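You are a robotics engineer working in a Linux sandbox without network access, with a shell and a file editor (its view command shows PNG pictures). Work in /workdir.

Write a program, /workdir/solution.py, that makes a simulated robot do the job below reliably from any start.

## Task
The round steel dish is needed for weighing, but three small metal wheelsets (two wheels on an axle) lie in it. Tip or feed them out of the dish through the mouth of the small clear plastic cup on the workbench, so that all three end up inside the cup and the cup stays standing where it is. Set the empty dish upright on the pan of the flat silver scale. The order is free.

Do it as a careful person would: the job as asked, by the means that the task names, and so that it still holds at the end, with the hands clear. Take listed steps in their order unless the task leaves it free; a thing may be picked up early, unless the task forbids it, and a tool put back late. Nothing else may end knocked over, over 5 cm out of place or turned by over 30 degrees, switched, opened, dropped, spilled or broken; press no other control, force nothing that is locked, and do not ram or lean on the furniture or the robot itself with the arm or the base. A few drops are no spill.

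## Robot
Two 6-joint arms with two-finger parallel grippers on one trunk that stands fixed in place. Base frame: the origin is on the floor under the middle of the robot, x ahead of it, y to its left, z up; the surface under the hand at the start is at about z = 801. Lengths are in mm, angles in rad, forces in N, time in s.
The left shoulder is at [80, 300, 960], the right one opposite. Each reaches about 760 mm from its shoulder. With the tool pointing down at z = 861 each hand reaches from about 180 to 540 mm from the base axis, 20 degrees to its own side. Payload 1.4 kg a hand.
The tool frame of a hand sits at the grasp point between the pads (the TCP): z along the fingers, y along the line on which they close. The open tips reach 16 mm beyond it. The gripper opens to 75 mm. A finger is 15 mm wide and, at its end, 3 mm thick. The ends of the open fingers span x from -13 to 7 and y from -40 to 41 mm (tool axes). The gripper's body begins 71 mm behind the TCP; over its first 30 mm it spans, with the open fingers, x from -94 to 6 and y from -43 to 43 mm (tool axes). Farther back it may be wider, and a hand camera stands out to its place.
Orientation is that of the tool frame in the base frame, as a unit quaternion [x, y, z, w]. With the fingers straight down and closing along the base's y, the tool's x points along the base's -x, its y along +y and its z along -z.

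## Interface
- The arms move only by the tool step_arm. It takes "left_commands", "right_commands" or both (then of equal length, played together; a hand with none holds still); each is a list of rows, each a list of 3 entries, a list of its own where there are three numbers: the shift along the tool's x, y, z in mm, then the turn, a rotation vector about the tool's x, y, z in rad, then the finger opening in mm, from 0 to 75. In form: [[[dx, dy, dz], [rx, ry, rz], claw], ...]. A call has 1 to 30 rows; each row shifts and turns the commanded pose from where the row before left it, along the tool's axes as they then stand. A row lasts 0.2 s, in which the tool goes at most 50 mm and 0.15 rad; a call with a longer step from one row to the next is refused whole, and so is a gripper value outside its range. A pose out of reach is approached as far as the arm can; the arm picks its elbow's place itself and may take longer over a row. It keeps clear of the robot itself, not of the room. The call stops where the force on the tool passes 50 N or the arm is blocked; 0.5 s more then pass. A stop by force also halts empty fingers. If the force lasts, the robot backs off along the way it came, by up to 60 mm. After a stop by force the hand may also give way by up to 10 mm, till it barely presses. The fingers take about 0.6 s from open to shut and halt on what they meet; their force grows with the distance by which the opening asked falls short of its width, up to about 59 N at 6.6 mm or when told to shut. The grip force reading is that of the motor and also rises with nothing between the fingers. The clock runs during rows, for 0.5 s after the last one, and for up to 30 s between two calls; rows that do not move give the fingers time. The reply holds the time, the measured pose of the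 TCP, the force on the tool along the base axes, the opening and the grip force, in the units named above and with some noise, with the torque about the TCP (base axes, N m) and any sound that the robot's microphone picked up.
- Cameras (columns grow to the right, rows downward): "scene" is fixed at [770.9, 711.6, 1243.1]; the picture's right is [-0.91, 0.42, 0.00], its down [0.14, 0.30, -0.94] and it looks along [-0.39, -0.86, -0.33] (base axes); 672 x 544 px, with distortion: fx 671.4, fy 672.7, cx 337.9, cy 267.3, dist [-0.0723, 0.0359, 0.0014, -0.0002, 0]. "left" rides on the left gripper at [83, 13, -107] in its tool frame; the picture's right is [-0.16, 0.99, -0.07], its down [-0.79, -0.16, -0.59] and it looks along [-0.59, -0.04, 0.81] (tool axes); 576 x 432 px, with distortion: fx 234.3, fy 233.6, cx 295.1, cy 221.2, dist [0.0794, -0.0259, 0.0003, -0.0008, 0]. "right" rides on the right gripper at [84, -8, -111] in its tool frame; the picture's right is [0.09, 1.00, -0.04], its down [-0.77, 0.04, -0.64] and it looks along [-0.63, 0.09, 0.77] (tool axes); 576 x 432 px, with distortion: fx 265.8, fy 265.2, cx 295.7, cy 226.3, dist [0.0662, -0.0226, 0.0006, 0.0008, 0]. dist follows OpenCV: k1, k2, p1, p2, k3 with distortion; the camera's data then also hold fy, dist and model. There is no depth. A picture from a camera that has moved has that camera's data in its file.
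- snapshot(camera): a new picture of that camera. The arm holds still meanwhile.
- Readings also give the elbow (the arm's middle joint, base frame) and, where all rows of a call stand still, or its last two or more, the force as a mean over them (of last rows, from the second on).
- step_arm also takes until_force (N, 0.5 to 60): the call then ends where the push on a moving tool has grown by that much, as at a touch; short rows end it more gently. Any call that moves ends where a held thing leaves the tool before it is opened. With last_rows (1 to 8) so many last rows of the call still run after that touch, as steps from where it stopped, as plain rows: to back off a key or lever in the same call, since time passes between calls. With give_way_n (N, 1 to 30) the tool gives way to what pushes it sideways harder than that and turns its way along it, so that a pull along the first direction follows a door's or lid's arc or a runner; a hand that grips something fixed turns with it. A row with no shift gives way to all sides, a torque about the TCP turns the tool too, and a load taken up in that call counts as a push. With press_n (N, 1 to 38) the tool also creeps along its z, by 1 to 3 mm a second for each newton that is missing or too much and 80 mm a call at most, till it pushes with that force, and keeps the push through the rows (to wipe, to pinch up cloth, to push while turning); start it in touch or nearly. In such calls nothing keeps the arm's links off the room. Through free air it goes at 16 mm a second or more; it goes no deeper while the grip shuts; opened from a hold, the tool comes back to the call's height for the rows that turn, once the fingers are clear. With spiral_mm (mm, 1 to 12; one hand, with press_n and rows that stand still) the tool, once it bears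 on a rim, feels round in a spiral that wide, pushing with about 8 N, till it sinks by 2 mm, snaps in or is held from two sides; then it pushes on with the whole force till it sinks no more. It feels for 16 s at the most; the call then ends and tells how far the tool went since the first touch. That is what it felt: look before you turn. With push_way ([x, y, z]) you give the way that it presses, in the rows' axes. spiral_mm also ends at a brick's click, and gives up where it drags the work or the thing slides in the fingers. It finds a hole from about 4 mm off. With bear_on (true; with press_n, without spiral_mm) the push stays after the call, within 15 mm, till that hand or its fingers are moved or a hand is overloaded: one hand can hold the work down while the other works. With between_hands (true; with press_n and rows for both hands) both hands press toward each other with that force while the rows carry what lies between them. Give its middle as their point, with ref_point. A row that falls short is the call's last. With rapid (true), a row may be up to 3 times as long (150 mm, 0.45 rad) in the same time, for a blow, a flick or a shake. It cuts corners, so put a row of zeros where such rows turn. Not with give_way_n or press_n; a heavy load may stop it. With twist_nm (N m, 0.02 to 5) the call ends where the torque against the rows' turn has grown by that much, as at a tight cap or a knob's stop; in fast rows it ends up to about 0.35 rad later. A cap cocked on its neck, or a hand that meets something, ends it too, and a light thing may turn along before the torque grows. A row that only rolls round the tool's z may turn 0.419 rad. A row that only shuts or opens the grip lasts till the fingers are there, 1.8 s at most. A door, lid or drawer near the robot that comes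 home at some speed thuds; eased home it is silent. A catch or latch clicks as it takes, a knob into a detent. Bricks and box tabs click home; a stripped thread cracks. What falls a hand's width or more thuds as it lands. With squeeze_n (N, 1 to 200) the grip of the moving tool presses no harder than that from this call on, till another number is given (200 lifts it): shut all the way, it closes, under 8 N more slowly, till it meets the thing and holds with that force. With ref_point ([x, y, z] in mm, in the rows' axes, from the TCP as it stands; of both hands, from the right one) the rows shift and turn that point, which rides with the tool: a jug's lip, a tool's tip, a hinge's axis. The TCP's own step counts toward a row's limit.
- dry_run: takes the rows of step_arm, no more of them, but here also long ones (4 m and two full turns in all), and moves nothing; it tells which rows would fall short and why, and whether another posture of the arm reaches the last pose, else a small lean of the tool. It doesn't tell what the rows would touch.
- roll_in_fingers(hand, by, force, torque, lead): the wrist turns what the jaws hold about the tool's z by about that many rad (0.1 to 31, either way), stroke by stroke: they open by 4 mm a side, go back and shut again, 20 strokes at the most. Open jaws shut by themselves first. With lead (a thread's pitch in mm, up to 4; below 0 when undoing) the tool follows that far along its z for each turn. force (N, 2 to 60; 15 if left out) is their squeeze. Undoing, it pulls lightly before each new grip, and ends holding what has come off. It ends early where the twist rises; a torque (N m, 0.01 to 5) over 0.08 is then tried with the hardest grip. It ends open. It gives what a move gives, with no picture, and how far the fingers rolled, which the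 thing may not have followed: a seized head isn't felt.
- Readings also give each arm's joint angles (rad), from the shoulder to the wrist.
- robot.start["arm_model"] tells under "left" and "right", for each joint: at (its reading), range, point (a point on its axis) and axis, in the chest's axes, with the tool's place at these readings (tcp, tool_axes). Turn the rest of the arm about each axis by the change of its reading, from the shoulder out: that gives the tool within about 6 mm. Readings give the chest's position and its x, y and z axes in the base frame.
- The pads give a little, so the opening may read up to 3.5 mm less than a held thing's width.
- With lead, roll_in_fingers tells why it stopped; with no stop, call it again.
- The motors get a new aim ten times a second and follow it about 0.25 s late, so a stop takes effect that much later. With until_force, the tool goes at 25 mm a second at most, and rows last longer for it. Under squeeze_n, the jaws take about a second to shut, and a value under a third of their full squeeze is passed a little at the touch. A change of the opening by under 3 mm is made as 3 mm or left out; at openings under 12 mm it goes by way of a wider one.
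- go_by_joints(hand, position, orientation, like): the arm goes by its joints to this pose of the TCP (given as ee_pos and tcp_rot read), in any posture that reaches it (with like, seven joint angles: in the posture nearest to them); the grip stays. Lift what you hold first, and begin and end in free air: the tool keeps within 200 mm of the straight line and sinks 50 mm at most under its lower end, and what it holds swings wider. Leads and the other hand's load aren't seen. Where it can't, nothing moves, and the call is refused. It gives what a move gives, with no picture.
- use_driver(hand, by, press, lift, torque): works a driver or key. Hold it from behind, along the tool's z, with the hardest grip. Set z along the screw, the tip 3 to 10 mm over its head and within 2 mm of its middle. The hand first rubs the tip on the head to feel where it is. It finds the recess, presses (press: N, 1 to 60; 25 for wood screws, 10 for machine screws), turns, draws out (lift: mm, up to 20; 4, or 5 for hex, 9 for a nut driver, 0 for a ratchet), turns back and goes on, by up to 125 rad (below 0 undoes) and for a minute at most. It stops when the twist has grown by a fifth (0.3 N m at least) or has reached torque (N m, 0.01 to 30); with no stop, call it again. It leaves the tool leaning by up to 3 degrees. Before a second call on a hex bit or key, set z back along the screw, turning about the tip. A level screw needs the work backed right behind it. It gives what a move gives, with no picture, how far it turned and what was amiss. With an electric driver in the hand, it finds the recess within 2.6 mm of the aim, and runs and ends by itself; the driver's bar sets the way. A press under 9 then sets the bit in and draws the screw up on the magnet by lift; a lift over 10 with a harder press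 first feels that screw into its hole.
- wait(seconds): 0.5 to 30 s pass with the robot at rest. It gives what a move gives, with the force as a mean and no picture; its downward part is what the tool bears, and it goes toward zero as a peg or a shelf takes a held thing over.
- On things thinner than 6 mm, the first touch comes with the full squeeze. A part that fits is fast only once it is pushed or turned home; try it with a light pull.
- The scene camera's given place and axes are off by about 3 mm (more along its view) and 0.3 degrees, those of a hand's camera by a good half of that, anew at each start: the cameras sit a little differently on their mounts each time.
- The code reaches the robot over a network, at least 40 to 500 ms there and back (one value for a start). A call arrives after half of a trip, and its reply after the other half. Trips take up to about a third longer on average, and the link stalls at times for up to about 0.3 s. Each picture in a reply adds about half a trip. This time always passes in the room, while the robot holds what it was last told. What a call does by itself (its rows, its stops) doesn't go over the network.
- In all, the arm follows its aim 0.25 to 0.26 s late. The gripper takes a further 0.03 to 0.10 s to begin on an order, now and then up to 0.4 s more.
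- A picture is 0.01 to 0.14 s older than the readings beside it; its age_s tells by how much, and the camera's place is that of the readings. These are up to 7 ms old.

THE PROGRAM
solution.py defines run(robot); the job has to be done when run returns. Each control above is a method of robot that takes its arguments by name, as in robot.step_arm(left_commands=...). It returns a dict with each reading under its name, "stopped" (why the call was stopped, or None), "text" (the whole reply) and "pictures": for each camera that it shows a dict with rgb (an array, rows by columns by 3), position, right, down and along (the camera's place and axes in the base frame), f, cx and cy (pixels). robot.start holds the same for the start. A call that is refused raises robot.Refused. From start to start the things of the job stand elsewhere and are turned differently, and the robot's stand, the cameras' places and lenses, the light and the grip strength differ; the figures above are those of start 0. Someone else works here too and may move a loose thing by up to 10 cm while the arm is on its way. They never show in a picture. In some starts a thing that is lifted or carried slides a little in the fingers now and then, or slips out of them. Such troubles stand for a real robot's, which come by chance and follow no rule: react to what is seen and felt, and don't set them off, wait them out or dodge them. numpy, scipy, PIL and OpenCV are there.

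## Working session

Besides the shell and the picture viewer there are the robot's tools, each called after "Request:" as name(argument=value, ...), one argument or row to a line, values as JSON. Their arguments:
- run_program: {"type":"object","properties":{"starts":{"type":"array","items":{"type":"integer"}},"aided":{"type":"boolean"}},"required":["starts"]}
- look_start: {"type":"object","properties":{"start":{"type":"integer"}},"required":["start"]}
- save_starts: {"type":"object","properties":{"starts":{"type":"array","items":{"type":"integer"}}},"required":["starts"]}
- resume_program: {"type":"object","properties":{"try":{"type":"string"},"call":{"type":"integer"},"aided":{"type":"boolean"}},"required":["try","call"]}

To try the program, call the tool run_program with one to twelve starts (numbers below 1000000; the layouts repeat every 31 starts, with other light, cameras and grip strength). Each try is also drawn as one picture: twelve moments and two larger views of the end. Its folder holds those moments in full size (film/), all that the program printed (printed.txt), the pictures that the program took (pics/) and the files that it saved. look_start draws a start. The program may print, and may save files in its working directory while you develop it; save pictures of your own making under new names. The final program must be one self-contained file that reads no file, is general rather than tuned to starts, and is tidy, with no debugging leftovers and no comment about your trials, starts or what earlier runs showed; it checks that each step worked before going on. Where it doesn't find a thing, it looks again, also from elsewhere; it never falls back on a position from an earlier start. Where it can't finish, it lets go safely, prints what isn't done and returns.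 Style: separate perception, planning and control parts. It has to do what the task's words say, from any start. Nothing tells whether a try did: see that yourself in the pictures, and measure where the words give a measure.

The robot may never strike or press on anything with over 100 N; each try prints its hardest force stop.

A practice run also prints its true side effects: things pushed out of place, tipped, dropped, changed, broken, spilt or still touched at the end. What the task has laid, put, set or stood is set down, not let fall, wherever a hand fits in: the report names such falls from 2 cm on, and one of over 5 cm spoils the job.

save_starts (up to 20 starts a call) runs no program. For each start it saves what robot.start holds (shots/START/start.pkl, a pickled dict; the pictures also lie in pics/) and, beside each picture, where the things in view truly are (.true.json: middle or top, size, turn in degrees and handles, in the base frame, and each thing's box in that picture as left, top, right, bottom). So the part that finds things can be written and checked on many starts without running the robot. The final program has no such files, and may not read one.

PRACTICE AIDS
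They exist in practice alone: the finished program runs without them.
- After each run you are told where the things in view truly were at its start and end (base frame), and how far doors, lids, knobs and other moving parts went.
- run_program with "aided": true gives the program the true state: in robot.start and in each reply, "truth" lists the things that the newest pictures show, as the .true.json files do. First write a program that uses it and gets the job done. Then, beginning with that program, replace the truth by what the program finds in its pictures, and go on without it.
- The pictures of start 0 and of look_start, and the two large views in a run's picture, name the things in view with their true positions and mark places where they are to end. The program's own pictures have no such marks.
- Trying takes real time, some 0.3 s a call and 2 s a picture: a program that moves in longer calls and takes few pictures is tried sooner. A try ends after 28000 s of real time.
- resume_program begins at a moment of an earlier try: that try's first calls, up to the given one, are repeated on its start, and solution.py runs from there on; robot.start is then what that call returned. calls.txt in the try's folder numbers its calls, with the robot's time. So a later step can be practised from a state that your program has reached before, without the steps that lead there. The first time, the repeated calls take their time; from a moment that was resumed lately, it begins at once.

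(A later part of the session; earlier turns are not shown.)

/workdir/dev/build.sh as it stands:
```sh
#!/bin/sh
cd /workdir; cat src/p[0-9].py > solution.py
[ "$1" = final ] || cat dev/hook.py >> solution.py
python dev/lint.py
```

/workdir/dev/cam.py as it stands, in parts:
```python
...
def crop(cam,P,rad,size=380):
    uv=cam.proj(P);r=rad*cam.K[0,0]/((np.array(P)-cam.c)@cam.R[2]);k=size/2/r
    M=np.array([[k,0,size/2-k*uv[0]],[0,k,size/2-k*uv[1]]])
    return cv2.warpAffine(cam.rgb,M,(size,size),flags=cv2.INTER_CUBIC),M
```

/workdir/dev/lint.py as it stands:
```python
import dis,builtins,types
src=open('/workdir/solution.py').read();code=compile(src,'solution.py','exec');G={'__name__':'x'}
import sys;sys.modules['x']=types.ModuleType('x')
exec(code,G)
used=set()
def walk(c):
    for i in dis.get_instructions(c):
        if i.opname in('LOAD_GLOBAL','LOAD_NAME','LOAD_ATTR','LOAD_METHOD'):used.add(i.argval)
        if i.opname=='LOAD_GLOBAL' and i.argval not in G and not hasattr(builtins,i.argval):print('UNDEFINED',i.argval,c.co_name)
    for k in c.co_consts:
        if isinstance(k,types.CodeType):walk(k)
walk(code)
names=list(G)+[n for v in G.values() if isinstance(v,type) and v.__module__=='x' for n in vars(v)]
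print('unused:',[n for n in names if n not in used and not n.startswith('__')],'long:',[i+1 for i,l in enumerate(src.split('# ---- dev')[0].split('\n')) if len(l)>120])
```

```bash
cd /workdir && dev/build.sh final && wc -l solution.py && grep -n -i -E "truth|open\(|pickle|dbg|debug|imwrite|import os|start [0-9]|trial" solution.py; tail -22 solution.py; md5sum solution.py
```

```text
unused: ['run'] long: []
1324 solution.py
def run(robot):
    arms = [Arm(robot, "left"), Arm(robot, "right")]
    lookout = Lookout(robot, arms)
    feeder, carrier = Feeder(lookout), Carrier(lookout)
    try:
        for arm in arms:
            arm.park()
        lookout.inspect(lookout.nearest_arm(lookout.rough(Dish).foot), Dish)
        feeder.empty_dish()
        midway = (lookout.rough(Dish).foot + lookout.rough(Cup).foot) / 2
        carrier.weigh_dish()
        feeder.gather_strays(midway)
    except Stuck as trouble:
        print(f"Stopped: {trouble}.")
    for arm in arms:
        arm.park()
    if feeder.fed < feeder.COUNT:
        print(f"Not done: {feeder.COUNT - feeder.fed} of the wheelsets are not known to be in the cup.")
    if not carrier.placed:
        print("Not done: the dish does not stand on the scale's pan.")
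    if carrier.cup_shift > 15:
        print(f"Not done: the cup stands {carrier.cup_shift:.0f} mm from where it stood.")
1ffb364a316e718ddad2ab47d88e0082  solution.py
```

Request:
run_program(
  starts=[62002,62004,62007,62011,62014,62016,62019,62020,62023,62027,62028,62029],
)

```text
start 62002: the program ran to its end; ended at 231 s after 178 calls; force stops 0; side effects: none; picture: runs/030_start62002/film.png
truly, at the start (base frame, mm): spare wheelset middle [470.0, 235.0, 773.0], turned -79.0 degrees; mixing cup middle [487.0, 66.0, 779.0], turned 11.0 degrees; spare wheelset middle [480.0, 183.0, 773.0], turned -79.0 degrees; spare wheelset middle [438.0, 201.0, 773.0], turned -79.0 degrees; steel parts dish middle [461.0, 206.0, 775.0], turned -79.0 degrees; kitchen scale pan top [487.0, -172.0, 772.0], turned -77.0 degrees; kitchen scale tare button middle [402.0, -246.0, 773.0], slid to -0.0 (shut 0.0, open 2.0); kitchen scale middle [470.0, -176.0, 763.0], turned -77.0 degrees; steel probe middle [590.0, 480.0, 757.0], turned -76.0 degrees
truly, at the end (base frame, mm): spare wheelset middle [487.0, 60.0, 764.0], turned -27.0 degrees; mixing cup middle [489.0, 64.0, 779.0], turned 11.0 degrees; spare wheelset middle [494.0, 71.0, 764.0], turned -125.0 degrees; spare wheelset middle [484.0, 62.0, 765.0], turned -125.0 degrees; steel parts dish middle [493.0, -177.0, 792.0], turned -120.0 degrees; kitchen scale pan top [487.0, -172.0, 772.0], turned -77.0 degrees; kitchen scale tare button middle [402.0, -246.0, 773.0], slid to -0.0 (shut 0.0, open 2.0); kitchen scale middle [470.0, -176.0, 763.0], turned -77.0 degrees
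truly, parts that move: kitchen scale tare button slides from 0 (shut) to 2 (open) mm: -0 at the start, -0 to -0 on the way, -0 at the end; rear truck turns from 0 (shut) to 4 (open) degrees: 0 at the start, 0 to 0 on the way, 0 at the end; motor flywheel turns from 0 (shut) to 360 (open) degrees: 0 at the start, 0 to 0 on the way, 0 at the end; harness socket turns from -25 (shut) to 90 (open) degrees: -25 at the start, -25 to -25 on the way, -25 at the end; wire harness turns from -100 (shut) to 0 (open) degrees: -0 at the start, -0 to -0 on the way, -0 at the end; rear coupler turns from 0 (shut) to 18 (open) degrees: 0 at the start, 0 to 0 on the way, 0 at the end; orange motor lead turns from 0 (shut) to 40 (open) degrees: 0 at the start, 0 to 0 on the way, 0 at the end; top pedestal drawer slides from 0 (shut) to 435 (open) mm: 0 at the start, 0 to 0 on the way, 0 at the end

start 62004: the program ran to its end; ended at 192 s after 137 calls; force stops 0; side effects: none; picture: runs/030_start62004/film.png
truly, at the start (base frame, mm): spare wheelset middle [440.0, 232.0, 821.0], turned -104.0 degrees; mixing cup middle [504.0, 93.0, 827.0], turned -174.0 degrees; spare wheelset middle [426.0, 176.0, 821.0], turned -104.0 degrees; spare wheelset middle [393.0, 214.0, 821.0], turned -104.0 degrees; steel parts dish middle [418.0, 208.0, 823.0], turned -104.0 degrees; kitchen scale pan top [458.0, -188.0, 820.0], turned -98.0 degrees; kitchen scale tare button middle [344.0, -230.0, 821.0], slid to -0.0 (shut 0.0, open 2.0); kitchen scale middle [440.0, -185.0, 810.0], turned -98.0 degrees; steel probe middle [602.0, 479.0, 804.0], turned -66.0 degrees; sound decoder middle [683.0, 523.0, 863.0], turned -71.0 degrees; soldering iron cord middle [730.0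, -184.0, 805.0]; motor flywheel middle [682.0, 526.0, 846.0], turned to 0.0 degrees (shut 0.0, open 360.0); locomotive chassis middle [684.0, 520.0, 842.0], turned -71.0 degrees; wire harness middle [671.0, 567.0, 879.0], turned to -0.0 degrees (shut -100.0, open 0.0); harness socket middle [669.0, 572.0, 893.0], turned to -25.0 degrees (shut -25.0, open 90.0); roller stand middle [667.0, 571.0, 810.0], turned -71.0 degrees
truly, at the end (base frame, mm): spare wheelset middle [502.0, 84.0, 811.0], turned -122.0 degrees; mixing cup middle [506.0, 92.0, 827.0], turned -175.0 degrees; spare wheelset middle [502.0, 94.0, 811.0], turned -133.0 degrees; spare wheelset middle [515.0, 87.0, 815.0], turned -116.0 degrees; steel parts dish middle [471.0, -188.0, 841.0], turned -149.0 degrees; kitchen scale pan top [458.0, -188.0, 820.0], turned -98.0 degrees; kitchen scale tare button middle [344.0, -230.0, 821.0], slid to -0.0 (shut 0.0, open 2.0); kitchen scale middle [440.0, -185.0, 810.0], turned -98.0 degrees; steel probe middle [602.0, 479.0, 804.0], turned -66.0 degrees
truly, parts that move: kitchen scale tare button slides from 0 (shut) to 2 (open) mm: -0 at the start, -0 to -0 on the way, -0 at the end; motor flywheel turns from 0 (shut) to 360 (open) degrees: 0 at the start, 0 to 0 on the way, 0 at the end; wire harness turns from -100 (shut) to 0 (open) degrees: -0 at the start, -0 to -0 on the way, -0 at the end; harness socket turns from -25 (shut) to 90 (open) degrees: -25 at the start, -25 to -25 on the way, -25 at the end; rear truck turns from 0 (shut) to 4 (open) degrees: 0 at the start, 0 to 0 on the way, 0 at the end; rear coupler turns from 0 (shut) to 18 (open) degrees: 0 at the start, 0 to 0 on the way, 0 at the end; orange motor lead turns from 0 (shut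) to 40 (open) degrees: 0 at the start, 0 to 0 on the way, 0 at the end; rear truck trailing wheelset turns from 0 (shut) to 360 (open) degrees: 0 at the start, 0 to 0 on the way, 0 at the end

start 62007: the program ran to its end; ended at 217 s after 160 calls; force stops 0; side effects: none; picture: runs/030_start62007/film.png
truly, at the start (base frame, mm): spare wheelset middle [446.0, 186.0, 808.0], turned -103.0 degrees; mixing cup middle [442.0, -24.0, 813.0], turned 150.0 degrees; spare wheelset middle [433.0, 132.0, 808.0], turned -103.0 degrees; spare wheelset middle [401.0, 168.0, 808.0], turned -103.0 degrees; steel parts dish middle [425.0, 163.0, 809.0], turned -103.0 degrees; kitchen scale pan top [419.0, -231.0, 806.0], turned -94.0 degrees; kitchen scale middle [401.0, -230.0, 797.0], turned -94.0 degrees; kitchen scale tare button middle [311.0, -278.0, 807.0], slid to -0.0 (shut 0.0, open 2.0); soldering iron cord middle [662.0, -267.0, 792.0]; soldering iron middle [711.0, -116.0, 826.0], turned -2.0 degrees; soldering iron stand middle [728.0, -116.0, 812.0], turned -92.0 degrees
truly, at the end (base frame, mm): spare wheelset middle [442.0, -23.0, 800.0], turned 14.0 degrees; mixing cup middle [446.0, -27.0, 813.0], turned 150.0 degrees; spare wheelset middle [450.0, -28.0, 799.0], turned -169.0 degrees; spare wheelset middle [446.0, -24.0, 798.0], turned 82.0 degrees; steel parts dish middle [426.0, -235.0, 827.0], turned -151.0 degrees; kitchen scale pan top [419.0, -231.0, 806.0], turned -94.0 degrees; kitchen scale tare button middle [311.0, -278.0, 807.0], slid to -0.0 (shut 0.0, open 2.0); kitchen scale middle [401.0, -230.0, 797.0], turned -94.0 degrees; steel probe middle [623.0, 413.0, 791.0], turned -57.0 degrees
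truly, parts that move: kitchen scale tare button slides from 0 (shut) to 2 (open) mm: -0 at the start, -0 to -0 on the way, -0 at the end; rear truck turns from 0 (shut) to 4 (open) degrees: 0 at the start, 0 to 0 on the way, 0 at the end; motor flywheel turns from 0 (shut) to 360 (open) degrees: 0 at the start, 0 to 0 on the way, 0 at the end; rear coupler turns from 0 (shut) to 18 (open) degrees: -0 at the start, -0 to -0 on the way, -0 at the end; rear truck trailing wheelset turns from 0 (shut) to 360 (open) degrees: 0 at the start, 0 to 0 on the way, 0 at the end; fourth stand right roller turns from 0 (shut) to 360 (open) degrees: 0.1 at the start, 0.1 to 0.1 on the way, 0.1 at the end; top pedestal drawer slides from 0 (shut) to 455 (open) mm: 0 at the start, 0 to 0 on the way, 0 at the end

start 62011: the program ran to its end; ended at 285 s after 185 calls; force stops 0; side effects: none; picture: runs/030_start62011/film.png
truly, at the start (base frame, mm): spare wheelset middle [493.0, 264.0, 835.0], turned -93.0 degrees; mixing cup middle [480.0, 105.0, 841.0], turned 63.0 degrees; spare wheelset middle [490.0, 206.0, 835.0], turned -93.0 degrees; spare wheelset middle [450.0, 237.0, 835.0], turned -93.0 degrees; steel parts dish middle [476.0, 235.0, 836.0], turned -93.0 degrees; kitchen scale pan top [510.0, -171.0, 833.0], turned -89.0 degrees; kitchen scale tare button middle [404.0, -231.0, 834.0], slid to -0.0 (shut 0.0, open 2.0); kitchen scale middle [492.0, -172.0, 824.0], turned -89.0 degrees; steel probe middle [605.0, 524.0, 817.0], turned -105.0 degrees; rear truck middle [746.0, 507.0, 842.0], turned to 0.0 degrees (shut 0.0, open 4.0); orange motor lead middle [715.0, 564.0, 875.0], turned to 0.0 degrees (shut 0.0, open 40.0); soldering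 iron cord middle [776.0, -140.0, 819.0]; sound decoder middle [721.0, 573.0, 876.0], turned -70.0 degrees; motor flywheel middle [720.0, 575.0, 860.0], turned to 0.0 degrees (shut 0.0, open 360.0); locomotive chassis middle [722.0, 570.0, 856.0], turned -70.0 degrees; wire harness middle [707.0, 616.0, 893.0], turned to -0.0 degrees (shut -100.0, open 0.0)
truly, at the end (base frame, mm): spare wheelset middle [475.0, 103.0, 824.0], turned -131.0 degrees; mixing cup middle [481.0, 107.0, 841.0], turned 62.0 degrees; spare wheelset middle [489.0, 107.0, 828.0], turned 39.0 degrees; steel parts dish middle [517.0, -175.0, 855.0], turned -145.0 degrees; kitchen scale pan top [510.0, -171.0, 833.0], turned -89.0 degrees; kitchen scale tare button middle [404.0, -231.0, 834.0], slid to -0.0 (shut 0.0, open 2.0); kitchen scale middle [492.0, -172.0, 824.0], turned -89.0 degrees; steel probe middle [605.0, 524.0, 817.0], turned -105.0 degrees
truly, parts that move: kitchen scale tare button slides from 0 (shut) to 2 (open) mm: -0 at the start, -0 to -0 on the way, -0 at the end; rear truck turns from 0 (shut) to 4 (open) degrees: 0 at the start, 0 to 0 on the way, 0 at the end; orange motor lead turns from 0 (shut) to 40 (open) degrees: 0 at the start, 0 to 0 on the way, 0 at the end; motor flywheel turns from 0 (shut) to 360 (open) degrees: 0 at the start, 0 to 0 on the way, 0 at the end; wire harness turns from -100 (shut) to 0 (open) degrees: -0 at the start, -0 to -0 on the way, -0 at the end; rear coupler turns from 0 (shut) to 18 (open) degrees: 0 at the start, 0 to 0 on the way, 0 at the end; top pedestal drawer slides from 0 (shut) to 473 (open) mm: 0 at the start, 0 to 0 on the way, 0 at the end; rear truck trailing wheelset turns from 0 (shut) to 360 (open) degrees: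 0 at the start, 0 to 0 on the way, 0 at the end

start 62014: the program ran to its end; ended at 241 s after 153 calls; force stops 0; side effects: none; picture: runs/030_start62014/film.png
truly, at the start (base frame, mm): spare wheelset middle [453.0, 224.0, 828.0], turned -87.0 degrees; mixing cup middle [451.0, 36.0, 834.0], turned -52.0 degrees; spare wheelset middle [455.0, 166.0, 828.0], turned -87.0 degrees; spare wheelset middle [413.0, 193.0, 828.0], turned -87.0 degrees; steel parts dish middle [439.0, 194.0, 830.0], turned -87.0 degrees; kitchen scale pan top [426.0, -177.0, 827.0], turned -92.0 degrees; kitchen scale tare button middle [317.0, -229.0, 828.0], slid to -0.0 (shut 0.0, open 2.0); kitchen scale middle [407.0, -176.0, 817.0], turned -92.0 degrees; steel probe middle [591.0, 481.0, 811.0], turned -110.0 degrees; soldering iron cord middle [697.0, -235.0, 812.0]; rear truck middle [729.0, 421.0, 835.0], turned to 0.0 degrees (shut 0.0, open 4.0); roller stand middle [732.0, 408.0, 818.0], turned -77.0 degrees; sound decoder middle [714.0, 488.0, 869.0], turned -77.0 degrees; motor flywheel middle [713.0, 491.0, 853.0], turned to 0.0 degrees (shut 0.0, open 360.0); locomotive chassis middle [714.0, 486.0, 849.0], turned -77.0 degrees; soldering iron middle [724.0, -88.0, 847.0], turned -1.0 degrees
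truly, at the end (base frame, mm): spare wheelset middle [447.0, 32.0, 818.0], turned -123.0 degrees; mixing cup middle [452.0, 36.0, 834.0], turned -53.0 degrees; spare wheelset middle [451.0, 41.0, 821.0], turned -165.0 degrees; spare wheelset middle [458.0, 31.0, 822.0], turned -18.0 degrees; steel parts dish middle [431.0, -179.0, 848.0], turned -123.0 degrees; kitchen scale pan top [426.0, -177.0, 827.0], turned -92.0 degrees; kitchen scale tare button middle [317.0, -229.0, 828.0], slid to -0.0 (shut 0.0, open 2.0); kitchen scale middle [407.0, -176.0, 817.0], turned -92.0 degrees; steel probe middle [591.0, 481.0, 811.0], turned -110.0 degrees
truly, parts that move: kitchen scale tare button slides from 0 (shut) to 2 (open) mm: -0 at the start, -0 to -0 on the way, -0 at the end; rear truck turns from 0 (shut) to 4 (open) degrees: 0 at the start, 0 to 0 on the way, 0 at the end; motor flywheel turns from 0 (shut) to 360 (open) degrees: 0 at the start, 0 to 0 on the way, 0 at the end; rear coupler turns from 0 (shut) to 18 (open) degrees: 0 at the start, 0 to 0 on the way, 0 at the end; wire harness turns from -100 (shut) to 0 (open) degrees: -0 at the start, -0 to -0 on the way, -0 at the end; second stand right roller turns from 0 (shut) to 360 (open) degrees: -0.3 at the start, -0.3 to -0.3 on the way, -0.3 at the end; fourth stand right roller turns from 0 (shut) to 360 (open) degrees: -0.3 at the start, -0.3 to -0.3 on the way, -0.3 at the end; rear truck trailing wheelset turns from 0 (shut) to 360 (open) degrees: 0 at the start, 0 to 0 on the way, 0 at the end

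start 62016: the program ran to its end; ended at 215 s after 160 calls; force stops 0; side effects: none; picture: runs/030_start62016/film.png
truly, at the start (base frame, mm): spare wheelset middle [424.0, 192.0, 844.0], turned -72.0 degrees; mixing cup middle [446.0, -3.0, 850.0], turned 105.0 degrees; spare wheelset middle [443.0, 136.0, 844.0], turned -72.0 degrees; spare wheelset middle [394.0, 151.0, 844.0], turned -72.0 degrees; steel parts dish middle [419.0, 159.0, 845.0], turned -72.0 degrees; kitchen scale pan top [449.0, -251.0, 842.0], turned -91.0 degrees; kitchen scale tare button middle [338.0, -306.0, 843.0], slid to -0.0 (shut 0.0, open 2.0); kitchen scale middle [430.0, -250.0, 833.0], turned -91.0 degrees; steel probe middle [607.0, 459.0, 826.0], turned -82.0 degrees; soldering iron cord middle [691.0, -268.0, 828.0]; sound decoder middle [698.0, 466.0, 886.0], turned -74.0 degrees; motor flywheel middle [697.0, 468.0, 870.0], turned to 0.0 degrees (shut 0.0, open 360.0); locomotive chassis middle [698.0, 463.0, 865.0], turned -74.0 degrees; wire harness middle [687.0, 511.0, 903.0], turned to -0.0 degrees (shut -100.0, open 0.0); front truck middle [678.0, 533.0, 852.0], turned to -0.0 degrees (shut 0.0, open 4.0); soldering iron middle [744.0, -124.0, 863.0], turned 2.0 degrees
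truly, at the end (base frame, mm): spare wheelset middle [446.0, 2.0, 833.0], turned -70.0 degrees; mixing cup middle [449.0, -4.0, 850.0], turned 105.0 degrees; spare wheelset middle [453.0, -3.0, 833.0], turned -65.0 degrees; spare wheelset middle [449.0, -13.0, 833.0], turned -89.0 degrees; steel parts dish middle [456.0, -254.0, 864.0], turned -122.0 degrees; kitchen scale pan top [449.0, -251.0, 842.0], turned -91.0 degrees; kitchen scale tare button middle [338.0, -306.0, 843.0], slid to -0.0 (shut 0.0, open 2.0); kitchen scale middle [430.0, -250.0, 833.0], turned -91.0 degrees
truly, parts that move: kitchen scale tare button slides from 0 (shut) to 2 (open) mm: -0 at the start, -0 to -0 on the way, -0 at the end; motor flywheel turns from 0 (shut) to 360 (open) degrees: 0 at the start, 0 to 0 on the way, 0 at the end; wire harness turns from -100 (shut) to 0 (open) degrees: -0 at the start, -0 to -0 on the way, -0 at the end; front truck turns from 0 (shut) to 4 (open) degrees: -0 at the start, -0 to -0 on the way, -0 at the end; rear coupler turns from 0 (shut) to 18 (open) degrees: 0 at the start, 0 to 0 on the way, 0 at the end; rear truck turns from 0 (shut) to 4 (open) degrees: 0 at the start, 0 to 0 on the way, 0 at the end; rear truck trailing wheelset turns from 0 (shut) to 360 (open) degrees: 0 at the start, 0 to 0 on the way, 0 at the end; harness socket turns from -25 (shut) to 90 (open) degrees: -25 at the start, -25 to -25 on the way, -25 at the end

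start 62019: the program ran to its end; ended at 228 s after 144 calls; force stops 0; side effects: none; picture: runs/030_start62019/film.png
truly, at the start (base frame, mm): spare wheelset middle [429.0, 263.0, 815.0], turned -78.0 degrees; mixing cup middle [407.0, 44.0, 821.0], turned 34.0 degrees; spare wheelset middle [441.0, 207.0, 815.0], turned -78.0 degrees; spare wheelset middle [395.0, 227.0, 815.0], turned -78.0 degrees; steel parts dish middle [420.0, 232.0, 817.0], turned -78.0 degrees; kitchen scale pan top [471.0, -204.0, 814.0], turned -94.0 degrees; kitchen scale tare button middle [361.0, -254.0, 815.0], slid to -0.0 (shut 0.0, open 2.0); kitchen scale middle [453.0, -203.0, 805.0], turned -94.0 degrees; steel probe middle [612.0, 493.0, 798.0], turned -91.0 degrees; soldering iron cord middle [707.0, -185.0, 800.0]; roller stand middle [713.0, 457.0, 805.0], turned -72.0 degrees; sound decoder middle [687.0, 535.0, 857.0], turned -72.0 degrees; motor flywheel middle [687.0, 538.0, 841.0], turned to 0.0 degrees (shut 0.0, open 360.0); locomotive chassis middle [688.0, 533.0, 836.0], turned -72.0 degrees; wire harness middle [675.0, 579.0, 873.0], turned to -0.0 degrees (shut -100.0, open 0.0); harness socket middle [674.0, 584.0, 886.0], turned to -25.0 degrees (shut -25.0, open 90.0)
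truly, at the end (base frame, mm): spare wheelset middle [409.0, 36.0, 805.0], turned -119.0 degrees; mixing cup middle [409.0, 42.0, 821.0], turned 33.0 degrees; spare wheelset middle [411.0, 50.0, 805.0], turned -107.0 degrees; spare wheelset middle [409.0, 37.0, 807.0], turned -163.0 degrees; steel parts dish middle [475.0, -207.0, 835.0], turned -125.0 degrees; kitchen scale pan top [471.0, -204.0, 814.0], turned -94.0 degrees; kitchen scale tare button middle [361.0, -254.0, 815.0], slid to -0.0 (shut 0.0, open 2.0); kitchen scale middle [453.0, -203.0, 805.0], turned -94.0 degrees; steel probe middle [612.0, 493.0, 798.0], turned -91.0 degrees
truly, parts that move: kitchen scale tare button slides from 0 (shut) to 2 (open) mm: -0 at the start, -0 to -0 on the way, -0 at the end; motor flywheel turns from 0 (shut) to 360 (open) degrees: 0 at the start, 0 to 0 on the way, 0 at the end; wire harness turns from -100 (shut) to 0 (open) degrees: -0 at the start, -0 to -0 on the way, -0 at the end; harness socket turns from -25 (shut) to 90 (open) degrees: -25 at the start, -25 to -25 on the way, -25 at the end; rear truck turns from 0 (shut) to 4 (open) degrees: 0 at the start, 0 to 0 on the way, 0 at the end; second stand right roller turns from 0 (shut) to 360 (open) degrees: -0.3 at the start, -0.3 to -0.3 on the way, -0.3 at the end; orange motor lead turns from 0 (shut) to 40 (open) degrees: 0 at the start, 0 to 0 on the way, 0 at the end; top pedestal drawer slides from 0 (shut) to 466 (open) mm: 0 at the start, 0 to 0 on the way, 0 at the end

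start 62020: the program ran to its end; ended at 222 s after 145 calls; force stops 0; side effects: none; picture: runs/030_start62020/film.png
truly, at the start (base frame, mm): spare wheelset middle [524.0, 213.0, 865.0], turned -73.0 degrees; mixing cup middle [482.0, -29.0, 871.0], turned -176.0 degrees; spare wheelset middle [541.0, 156.0, 865.0], turned -73.0 degrees; spare wheelset middle [492.0, 172.0, 865.0], turned -73.0 degrees; steel parts dish middle [517.0, 180.0, 866.0], turned -73.0 degrees; kitchen scale pan top [493.0, -244.0, 863.0], turned -100.0 degrees; kitchen scale tare button middle [372.0, -281.0, 864.0], slid to -0.0 (shut 0.0, open 2.0); kitchen scale middle [474.0, -240.0, 854.0], turned -100.0 degrees; soldering iron cord middle [754.0, -248.0, 848.0]; steel probe middle [729.0, 503.0, 847.0], turned -87.0 degrees; soldering iron middle [817.0, -117.0, 884.0], turned -1.0 degrees; sound decoder middle [803.0, 485.0, 908.0], turned -77.0 degrees; locomotive chassis middle [803.0, 482.0, 887.0], turned -77.0 degrees; motor flywheel middle [802.0, 487.0, 891.0], turned to 0.0 degrees (shut 0.0, open 360.0)
truly, at the end (base frame, mm): spare wheelset middle [489.0, -28.0, 854.0], turned 59.0 degrees; mixing cup middle [483.0, -31.0, 871.0], turned -177.0 degrees; spare wheelset middle [478.0, -38.0, 854.0], turned -119.0 degrees; spare wheelset middle [477.0, -30.0, 854.0], turned -119.0 degrees; steel parts dish middle [497.0, -250.0, 886.0], turned -121.0 degrees; kitchen scale pan top [493.0, -244.0, 863.0], turned -100.0 degrees; kitchen scale tare button middle [372.0, -281.0, 864.0], slid to -0.0 (shut 0.0, open 2.0); kitchen scale middle [474.0, -240.0, 854.0], turned -100.0 degrees
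truly, parts that move: kitchen scale tare button slides from 0 (shut) to 2 (open) mm: -0 at the start, -0 to -0 on the way, -0 at the end; motor flywheel turns from 0 (shut) to 360 (open) degrees: 0 at the start, 0 to 0 on the way, 0 at the end; rear truck turns from 0 (shut) to 4 (open) degrees: 0 at the start, 0 to 0 on the way, 0 at the end; rear coupler turns from 0 (shut) to 18 (open) degrees: -0 at the start, -0 to -0 on the way, -0 at the end; top pedestal drawer slides from 0 (shut) to 487 (open) mm: 0 at the start, 0 to 0 on the way, 0 at the end; second stand right roller turns from 0 (shut) to 360 (open) degrees: 0.1 at the start, 0.1 to 0.1 on the way, 0.1 at the end; harness socket turns from -25 (shut) to 90 (open) degrees: -25 at the start, -25 to -25 on the way, -25 at the end; front truck turns from 0 (shut) to 4 (open) degrees: -0 at the start, -0 to -0 on the way, -0 at the end

start 62023: the program ran to its end; ended at 250 s after 152 calls; force stops 0; side effects: none; picture: runs/030_start62023/film.png
truly, at the start (base frame, mm): spare wheelset middle [468.0, 202.0, 760.0], turned -77.0 degrees; mixing cup middle [455.0, 17.0, 766.0], turned -28.0 degrees; spare wheelset middle [479.0, 150.0, 760.0], turned -77.0 degrees; spare wheelset middle [436.0, 168.0, 760.0], turned -77.0 degrees; steel parts dish middle [460.0, 173.0, 762.0], turned -77.0 degrees; kitchen scale pan top [479.0, -234.0, 759.0], turned -92.0 degrees; kitchen scale tare button middle [379.0, -282.0, 760.0], slid to -0.0 (shut 0.0, open 2.0); kitchen scale middle [462.0, -233.0, 750.0], turned -92.0 degrees
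truly, at the end (base frame, mm): spare wheelset middle [448.0, 13.0, 751.0], turned -153.0 degrees; mixing cup middle [454.0, 17.0, 766.0], turned -30.0 degrees; spare wheelset middle [460.0, 22.0, 751.0], turned -131.0 degrees; spare wheelset middle [451.0, 21.0, 752.0], turned -144.0 degrees; steel parts dish middle [485.0, -235.0, 779.0], turned -114.0 degrees; kitchen scale pan top [479.0, -234.0, 759.0], turned -92.0 degrees; kitchen scale tare button middle [379.0, -282.0, 760.0], slid to -0.0 (shut 0.0, open 2.0); kitchen scale middle [462.0, -233.0, 750.0], turned -92.0 degrees
truly, parts that move: kitchen scale tare button slides from 0 (shut) to 2 (open) mm: -0 at the start, -0 to -0 on the way, -0 at the end; rear truck turns from 0 (shut) to 4 (open) degrees: 0 at the start, 0 to 0 on the way, 0 at the end; motor flywheel turns from 0 (shut) to 360 (open) degrees: 0 at the start, 0 to 0 on the way, 0 at the end; harness socket turns from -25 (shut) to 90 (open) degrees: -25 at the start, -25 to -25 on the way, -25 at the end; wire harness turns from -100 (shut) to 0 (open) degrees: -0 at the start, -0 to -0 on the way, -0 at the end; rear coupler turns from 0 (shut) to 18 (open) degrees: 0 at the start, 0 to 0 on the way, 0 at the end; top pedestal drawer slides from 0 (shut) to 431 (open) mm: 0 at the start, 0 to 0 on the way, 0 at the end; rear truck trailing wheelset turns from 0 (shut) to 360 (open) degrees: 0 at the start, 0 to 0 on the way, 0 at the end

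start 62027: the program ran to its end; ended at 226 s after 149 calls; force stops 0; side effects: none; picture: runs/030_start62027/film.png
truly, at the start (base frame, mm): spare wheelset middle [461.0, 232.0, 863.0], turned -84.0 degrees; mixing cup middle [479.0, -46.0, 869.0], turned -164.0 degrees; spare wheelset middle [467.0, 173.0, 863.0], turned -84.0 degrees; spare wheelset middle [422.0, 198.0, 863.0], turned -84.0 degrees; steel parts dish middle [448.0, 201.0, 864.0], turned -84.0 degrees; kitchen scale pan top [453.0, -211.0, 861.0], turned -90.0 degrees; kitchen scale tare button middle [342.0, -271.0, 862.0], slid to -0.0 (shut 0.0, open 2.0); kitchen scale middle [434.0, -212.0, 851.0], turned -90.0 degrees; soldering iron cord middle [689.0, -211.0, 846.0]; steel probe middle [634.0, 499.0, 845.0], turned -34.0 degrees; soldering iron middle [754.0, -108.0, 882.0], turned 0.0 degrees; soldering iron stand middle [772.0, -107.0, 867.0], turned -90.0 degrees
truly, at the end (base frame, mm): spare wheelset middle [477.0, -44.0, 852.0], turned -99.0 degrees; mixing cup middle [482.0, -47.0, 869.0], turned -164.0 degrees; spare wheelset middle [481.0, -44.0, 854.0], turned 174.0 degrees; spare wheelset middle [488.0, -53.0, 852.0], turned 138.0 degrees; steel parts dish middle [462.0, -217.0, 883.0], turned -130.0 degrees; kitchen scale pan top [453.0, -211.0, 861.0], turned -90.0 degrees; kitchen scale tare button middle [342.0, -271.0, 862.0], slid to -0.0 (shut 0.0, open 2.0); kitchen scale middle [434.0, -212.0, 851.0], turned -90.0 degrees
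truly, parts that move: kitchen scale tare button slides from 0 (shut) to 2 (open) mm: -0 at the start, -0 to -0 on the way, -0 at the end; rear truck turns from 0 (shut) to 4 (open) degrees: 0 at the start, 0 to 0 on the way, 0 at the end; orange motor lead turns from 0 (shut) to 40 (open) degrees: 0 at the start, 0 to 0 on the way, 0 at the end; motor flywheel turns from 0 (shut) to 360 (open) degrees: 0 at the start, 0 to 0 on the way, 0 at the end; rear coupler turns from 0 (shut) to 18 (open) degrees: -0 at the start, -0 to -0 on the way, -0 at the end; rear truck trailing wheelset turns from 0 (shut) to 360 (open) degrees: 0 at the start, 0 to 0 on the way, 0 at the end; rear truck leading wheelset turns from 0 (shut) to 360 (open) degrees: 0 at the start, 0 to 0 on the way, 0 at the end; wire harness turns from -100 (shut) to 0 (open) degrees: -0 at the start, -0 to -0 on the way, -0 at the end

start 62028: the program ran to its end; ended at 215 s after 143 calls; force stops 0; side effects: none; picture: runs/030_start62028/film.png
truly, at the start (base frame, mm): spare wheelset middle [417.0, 238.0, 733.0], turned -79.0 degrees; mixing cup middle [360.0, 110.0, 738.0], turned -103.0 degrees; spare wheelset middle [427.0, 187.0, 733.0], turned -79.0 degrees; spare wheelset middle [385.0, 205.0, 733.0], turned -79.0 degrees; steel parts dish middle [408.0, 210.0, 734.0], turned -79.0 degrees; kitchen scale pan top [435.0, -137.0, 732.0], turned -75.0 degrees; kitchen scale middle [419.0, -141.0, 723.0], turned -75.0 degrees; kitchen scale tare button middle [354.0, -211.0, 733.0], slid to -0.0 (shut 0.0, open 2.0); sound decoder middle [660.0, 490.0, 770.0], turned -74.0 degrees; steel probe middle [599.0, 513.0, 718.0], turned -71.0 degrees; motor flywheel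 middle [660.0, 492.0, 756.0], turned to 0.0 degrees (shut 0.0, open 360.0); locomotive chassis middle [661.0, 487.0, 752.0], turned -74.0 degrees; rear truck middle [678.0, 430.0, 740.0], turned to 0.0 degrees (shut 0.0, open 4.0)
truly, at the end (base frame, mm): spare wheelset middle [366.0, 111.0, 724.0], turned -159.0 degrees; mixing cup middle [360.0, 110.0, 738.0], turned -104.0 degrees; spare wheelset middle [362.0, 113.0, 725.0], turned -88.0 degrees; spare wheelset middle [356.0, 109.0, 728.0], turned -143.0 degrees; steel parts dish middle [443.0, -134.0, 751.0], turned -101.0 degrees; kitchen scale pan top [435.0, -137.0, 732.0], turned -75.0 degrees; kitchen scale tare button middle [354.0, -211.0, 733.0], slid to -0.0 (shut 0.0, open 2.0); kitchen scale middle [419.0, -141.0, 723.0], turned -75.0 degrees
truly, parts that move: kitchen scale tare button slides from 0 (shut) to 2 (open) mm: -0 at the start, -0 to -0 on the way, -0 at the end; motor flywheel turns from 0 (shut) to 360 (open) degrees: 0 at the start, 0 to 0 on the way, 0 at the end; rear truck turns from 0 (shut) to 4 (open) degrees: 0 at the start, 0 to 0 on the way, 0 at the end; top pedestal drawer slides from 0 (shut) to 421 (open) mm: 0 at the start, 0 to 0 on the way, 0 at the end; wire harness turns from -100 (shut) to 0 (open) degrees: -0 at the start, -0 to -0 on the way, -0 at the end; rear coupler turns from 0 (shut) to 18 (open) degrees: 0 at the start, 0 to 0 on the way, 0 at the end

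start 62029: the program ran to its end; ended at 225 s after 156 calls; force stops 0; side effects: none; picture: runs/030_start62029/film.png
truly, at the start (base frame, mm): spare wheelset middle [453.0, 216.0, 830.0], turned -67.0 degrees; mixing cup middle [529.0, -52.0, 836.0], turned 58.0 degrees; spare wheelset middle [475.0, 162.0, 830.0], turned -67.0 degrees; spare wheelset middle [425.0, 173.0, 830.0], turned -67.0 degrees; steel parts dish middle [449.0, 183.0, 832.0], turned -67.0 degrees; kitchen scale pan top [466.0, -239.0, 829.0], turned -81.0 degrees; kitchen scale tare button middle [368.0, -314.0, 830.0], slid to -0.0 (shut 0.0, open 2.0); kitchen scale middle [448.0, -242.0, 819.0], turned -81.0 degrees; steel probe middle [601.0, 490.0, 813.0], turned -35.0 degrees; soldering iron cord middle [710.0, -199.0, 814.0]; sound decoder middle [705.0, 495.0, 872.0], turned -72.0 degrees; motor flywheel middle [704.0, 497.0, 856.0], turned to 0.0 degrees (shut 0.0, open 360.0); locomotive chassis middle [706.0, 492.0, 851.0], turned -72.0 degrees; wire harness middle [693.0, 539.0, 889.0], turned to -0.0 degrees (shut -100.0, open 0.0); harness socket middle [691.0, 545.0, 903.0], turned to -25.0 degrees (shut -25.0, open 90.0); front truck middle [683.0, 561.0, 838.0], turned to -0.0 degrees (shut 0.0, open 4.0)
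truly, at the end (base frame, mm): spare wheelset middle [530.0, -64.0, 820.0], turned -109.0 degrees; mixing cup middle [532.0, -56.0, 836.0], turned 60.0 degrees; spare wheelset middle [538.0, -49.0, 820.0], turned -130.0 degrees; spare wheelset middle [530.0, -54.0, 820.0], turned -121.0 degrees; steel parts dish middle [473.0, -241.0, 851.0], turned -109.0 degrees; kitchen scale pan top [466.0, -239.0, 829.0], turned -81.0 degrees; kitchen scale tare button middle [368.0, -314.0, 830.0], slid to -0.0 (shut 0.0, open 2.0); kitchen scale middle [448.0, -242.0, 819.0], turned -81.0 degrees; steel probe middle [601.0, 490.0, 813.0], turned -35.0 degrees
truly, parts that move: kitchen scale tare button slides from 0 (shut) to 2 (open) mm: -0 at the start, -0 to -0 on the way, -0 at the end; motor flywheel turns from 0 (shut) to 360 (open) degrees: 0 at the start, 0 to 0 on the way, 0 at the end; wire harness turns from -100 (shut) to 0 (open) degrees: -0 at the start, -0 to -0 on the way, -0 at the end; harness socket turns from -25 (shut) to 90 (open) degrees: -25 at the start, -25 to -25 on the way, -25 at the end; front truck turns from 0 (shut) to 4 (open) degrees: -0 at the start, -0 to -0 on the way, -0 at the end; rear coupler turns from 0 (shut) to 18 (open) degrees: -0 at the start, -0 to -0 on the way, -0 at the end; rear truck turns from 0 (shut) to 4 (open) degrees: 0 at the start, 0 to 0 on the way, 0 at the end; rear truck trailing wheelset turns from 0 (shut) to 360 (open) degrees: 0 at the start, 0 to 0 on the way, 0 at the end
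```

```bash
cd /workdir/runs && for d in 030_*; do echo "$d: $(wc -c < $d/printed.txt) printed; sounds: $(grep -i -c -E 'thud|sound' $d/calls.txt)"; done; ls 030_start62011/pics | grep png | tr '\n' ' '; echo; cut -c1-150 030_start62011/calls.txt | head -12
```

```text
030_start62002: 0 printed; sounds: 0
030_start62004: 0 printed; sounds: 0
030_start62007: 0 printed; sounds: 0
030_start62011: 0 printed; sounds: 0
030_start62014: 0 printed; sounds: 0
030_start62016: 0 printed; sounds: 0
030_start62019: 0 printed; sounds: 0
030_start62020: 0 printed; sounds: 0
030_start62023: 0 printed; sounds: 0
030_start62027: 0 printed; sounds: 0
030_start62028: 0 printed; sounds: 0
030_start62029: 0 printed; sounds: 0
000_left.png 000_right.png 000_scene.png 008_scene.png 011_left.png 013_left.png 016_left.png 018_left.png 021_left.png 029_left.png 034_left.png 039_left.png 045_left.png 048_left.png 050_left.png 059_left.png 064_left.png 068_left.png 074_left.png 077_left.png 079_left.png 088_left.png 096_left.png 101_left.png 104_left.png 110_left.png 116_right.png 118_right.png 120_right.png 127_left.png 130_left.png 132_left.png 134_left.png 140_left.png 141_scene.png 143_left.png 145_left.png 147_left.png 161_right.png 164_right.png 166_right.png 168_right.png 170_right.png 175_right.png 176_scene.png 178_right.png 180_right.png 182_right.png 184_right.png 187_right.png 189_right.png 191_right.png 193_right.png 196_right.png 198_right.png 213_right.png 215_right.png 
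1 1.8 s step_arm
2 2.7 s go_by_joints
3 5.0 s step_arm
4 7.0 s step_arm
5 7.8 s go_by_joints
6 10.1 s step_arm
7 10.2 s snapshot
8 18.8 s step_arm
9 19.0 s snapshot
10 20.9 s step_arm
11 21.1 s snapshot
12 24.0 s step_arm
```

View /workdir/runs/030_start62011/film.png

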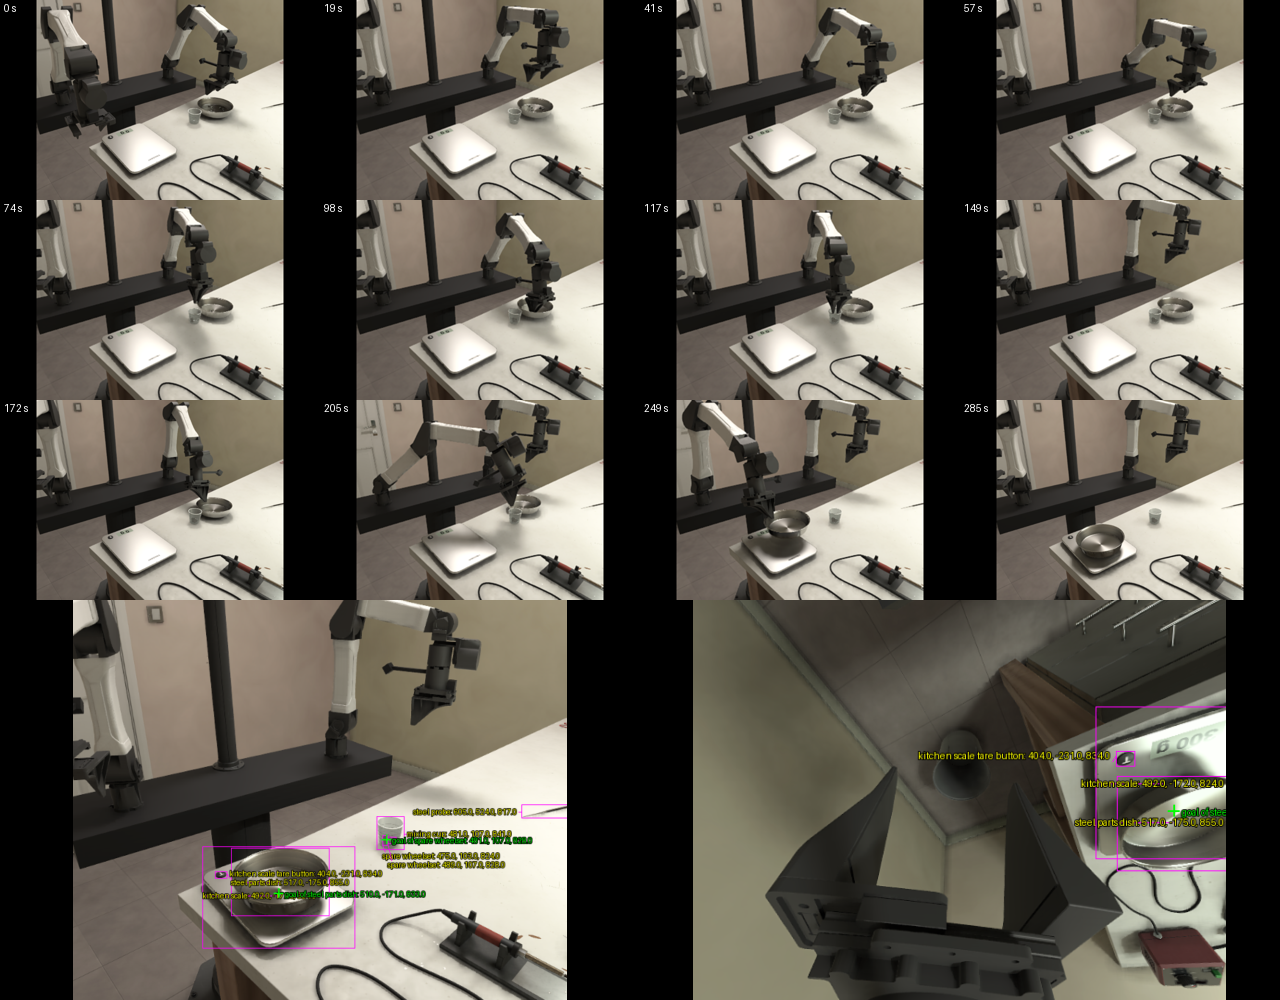

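```bash
cd /workdir/runs/030_start62011/pics && python - <<'E'
from PIL import Image,ImageDraw
names=['045_left','074_left','104_left','110_left','127_left','215_right']
W=Image.new('RGB',(1500,1000))
for i,n in enumerate(names):
    im=Image.open(n+'.png').convert('RGB').crop((190,70,410,290)).resize((500,500),Image.LANCZOS)
    ImageDraw.Draw(im).text((4,4),n,fill='red');W.paste(im,(i%3*500,i//3*500))
W.save('/tmp/a.png')
import glob,os
for run,out in(('030_start62011','/tmp/b.png'),('030_start62002','/tmp/c.png')):
    fs=[f for f in sorted(glob.glob(f'/workdir/runs/{run}/pics/*.png')) if int(os.path.basename(f)[:3])>=105][:36]
    W=Image.new('RGB',(6*288,((len(fs)+5)//6)*216))
    for i,f in enumerate(fs):
        im=Image.open(f).convert('RGB').resize((288,216));ImageDraw.Draw(im).text((4,4),os.path.basename(f),fill='red');W.paste(im,(i%6*288,i//6*216))
    W.save(out)
E
```

```text
(no output)
```

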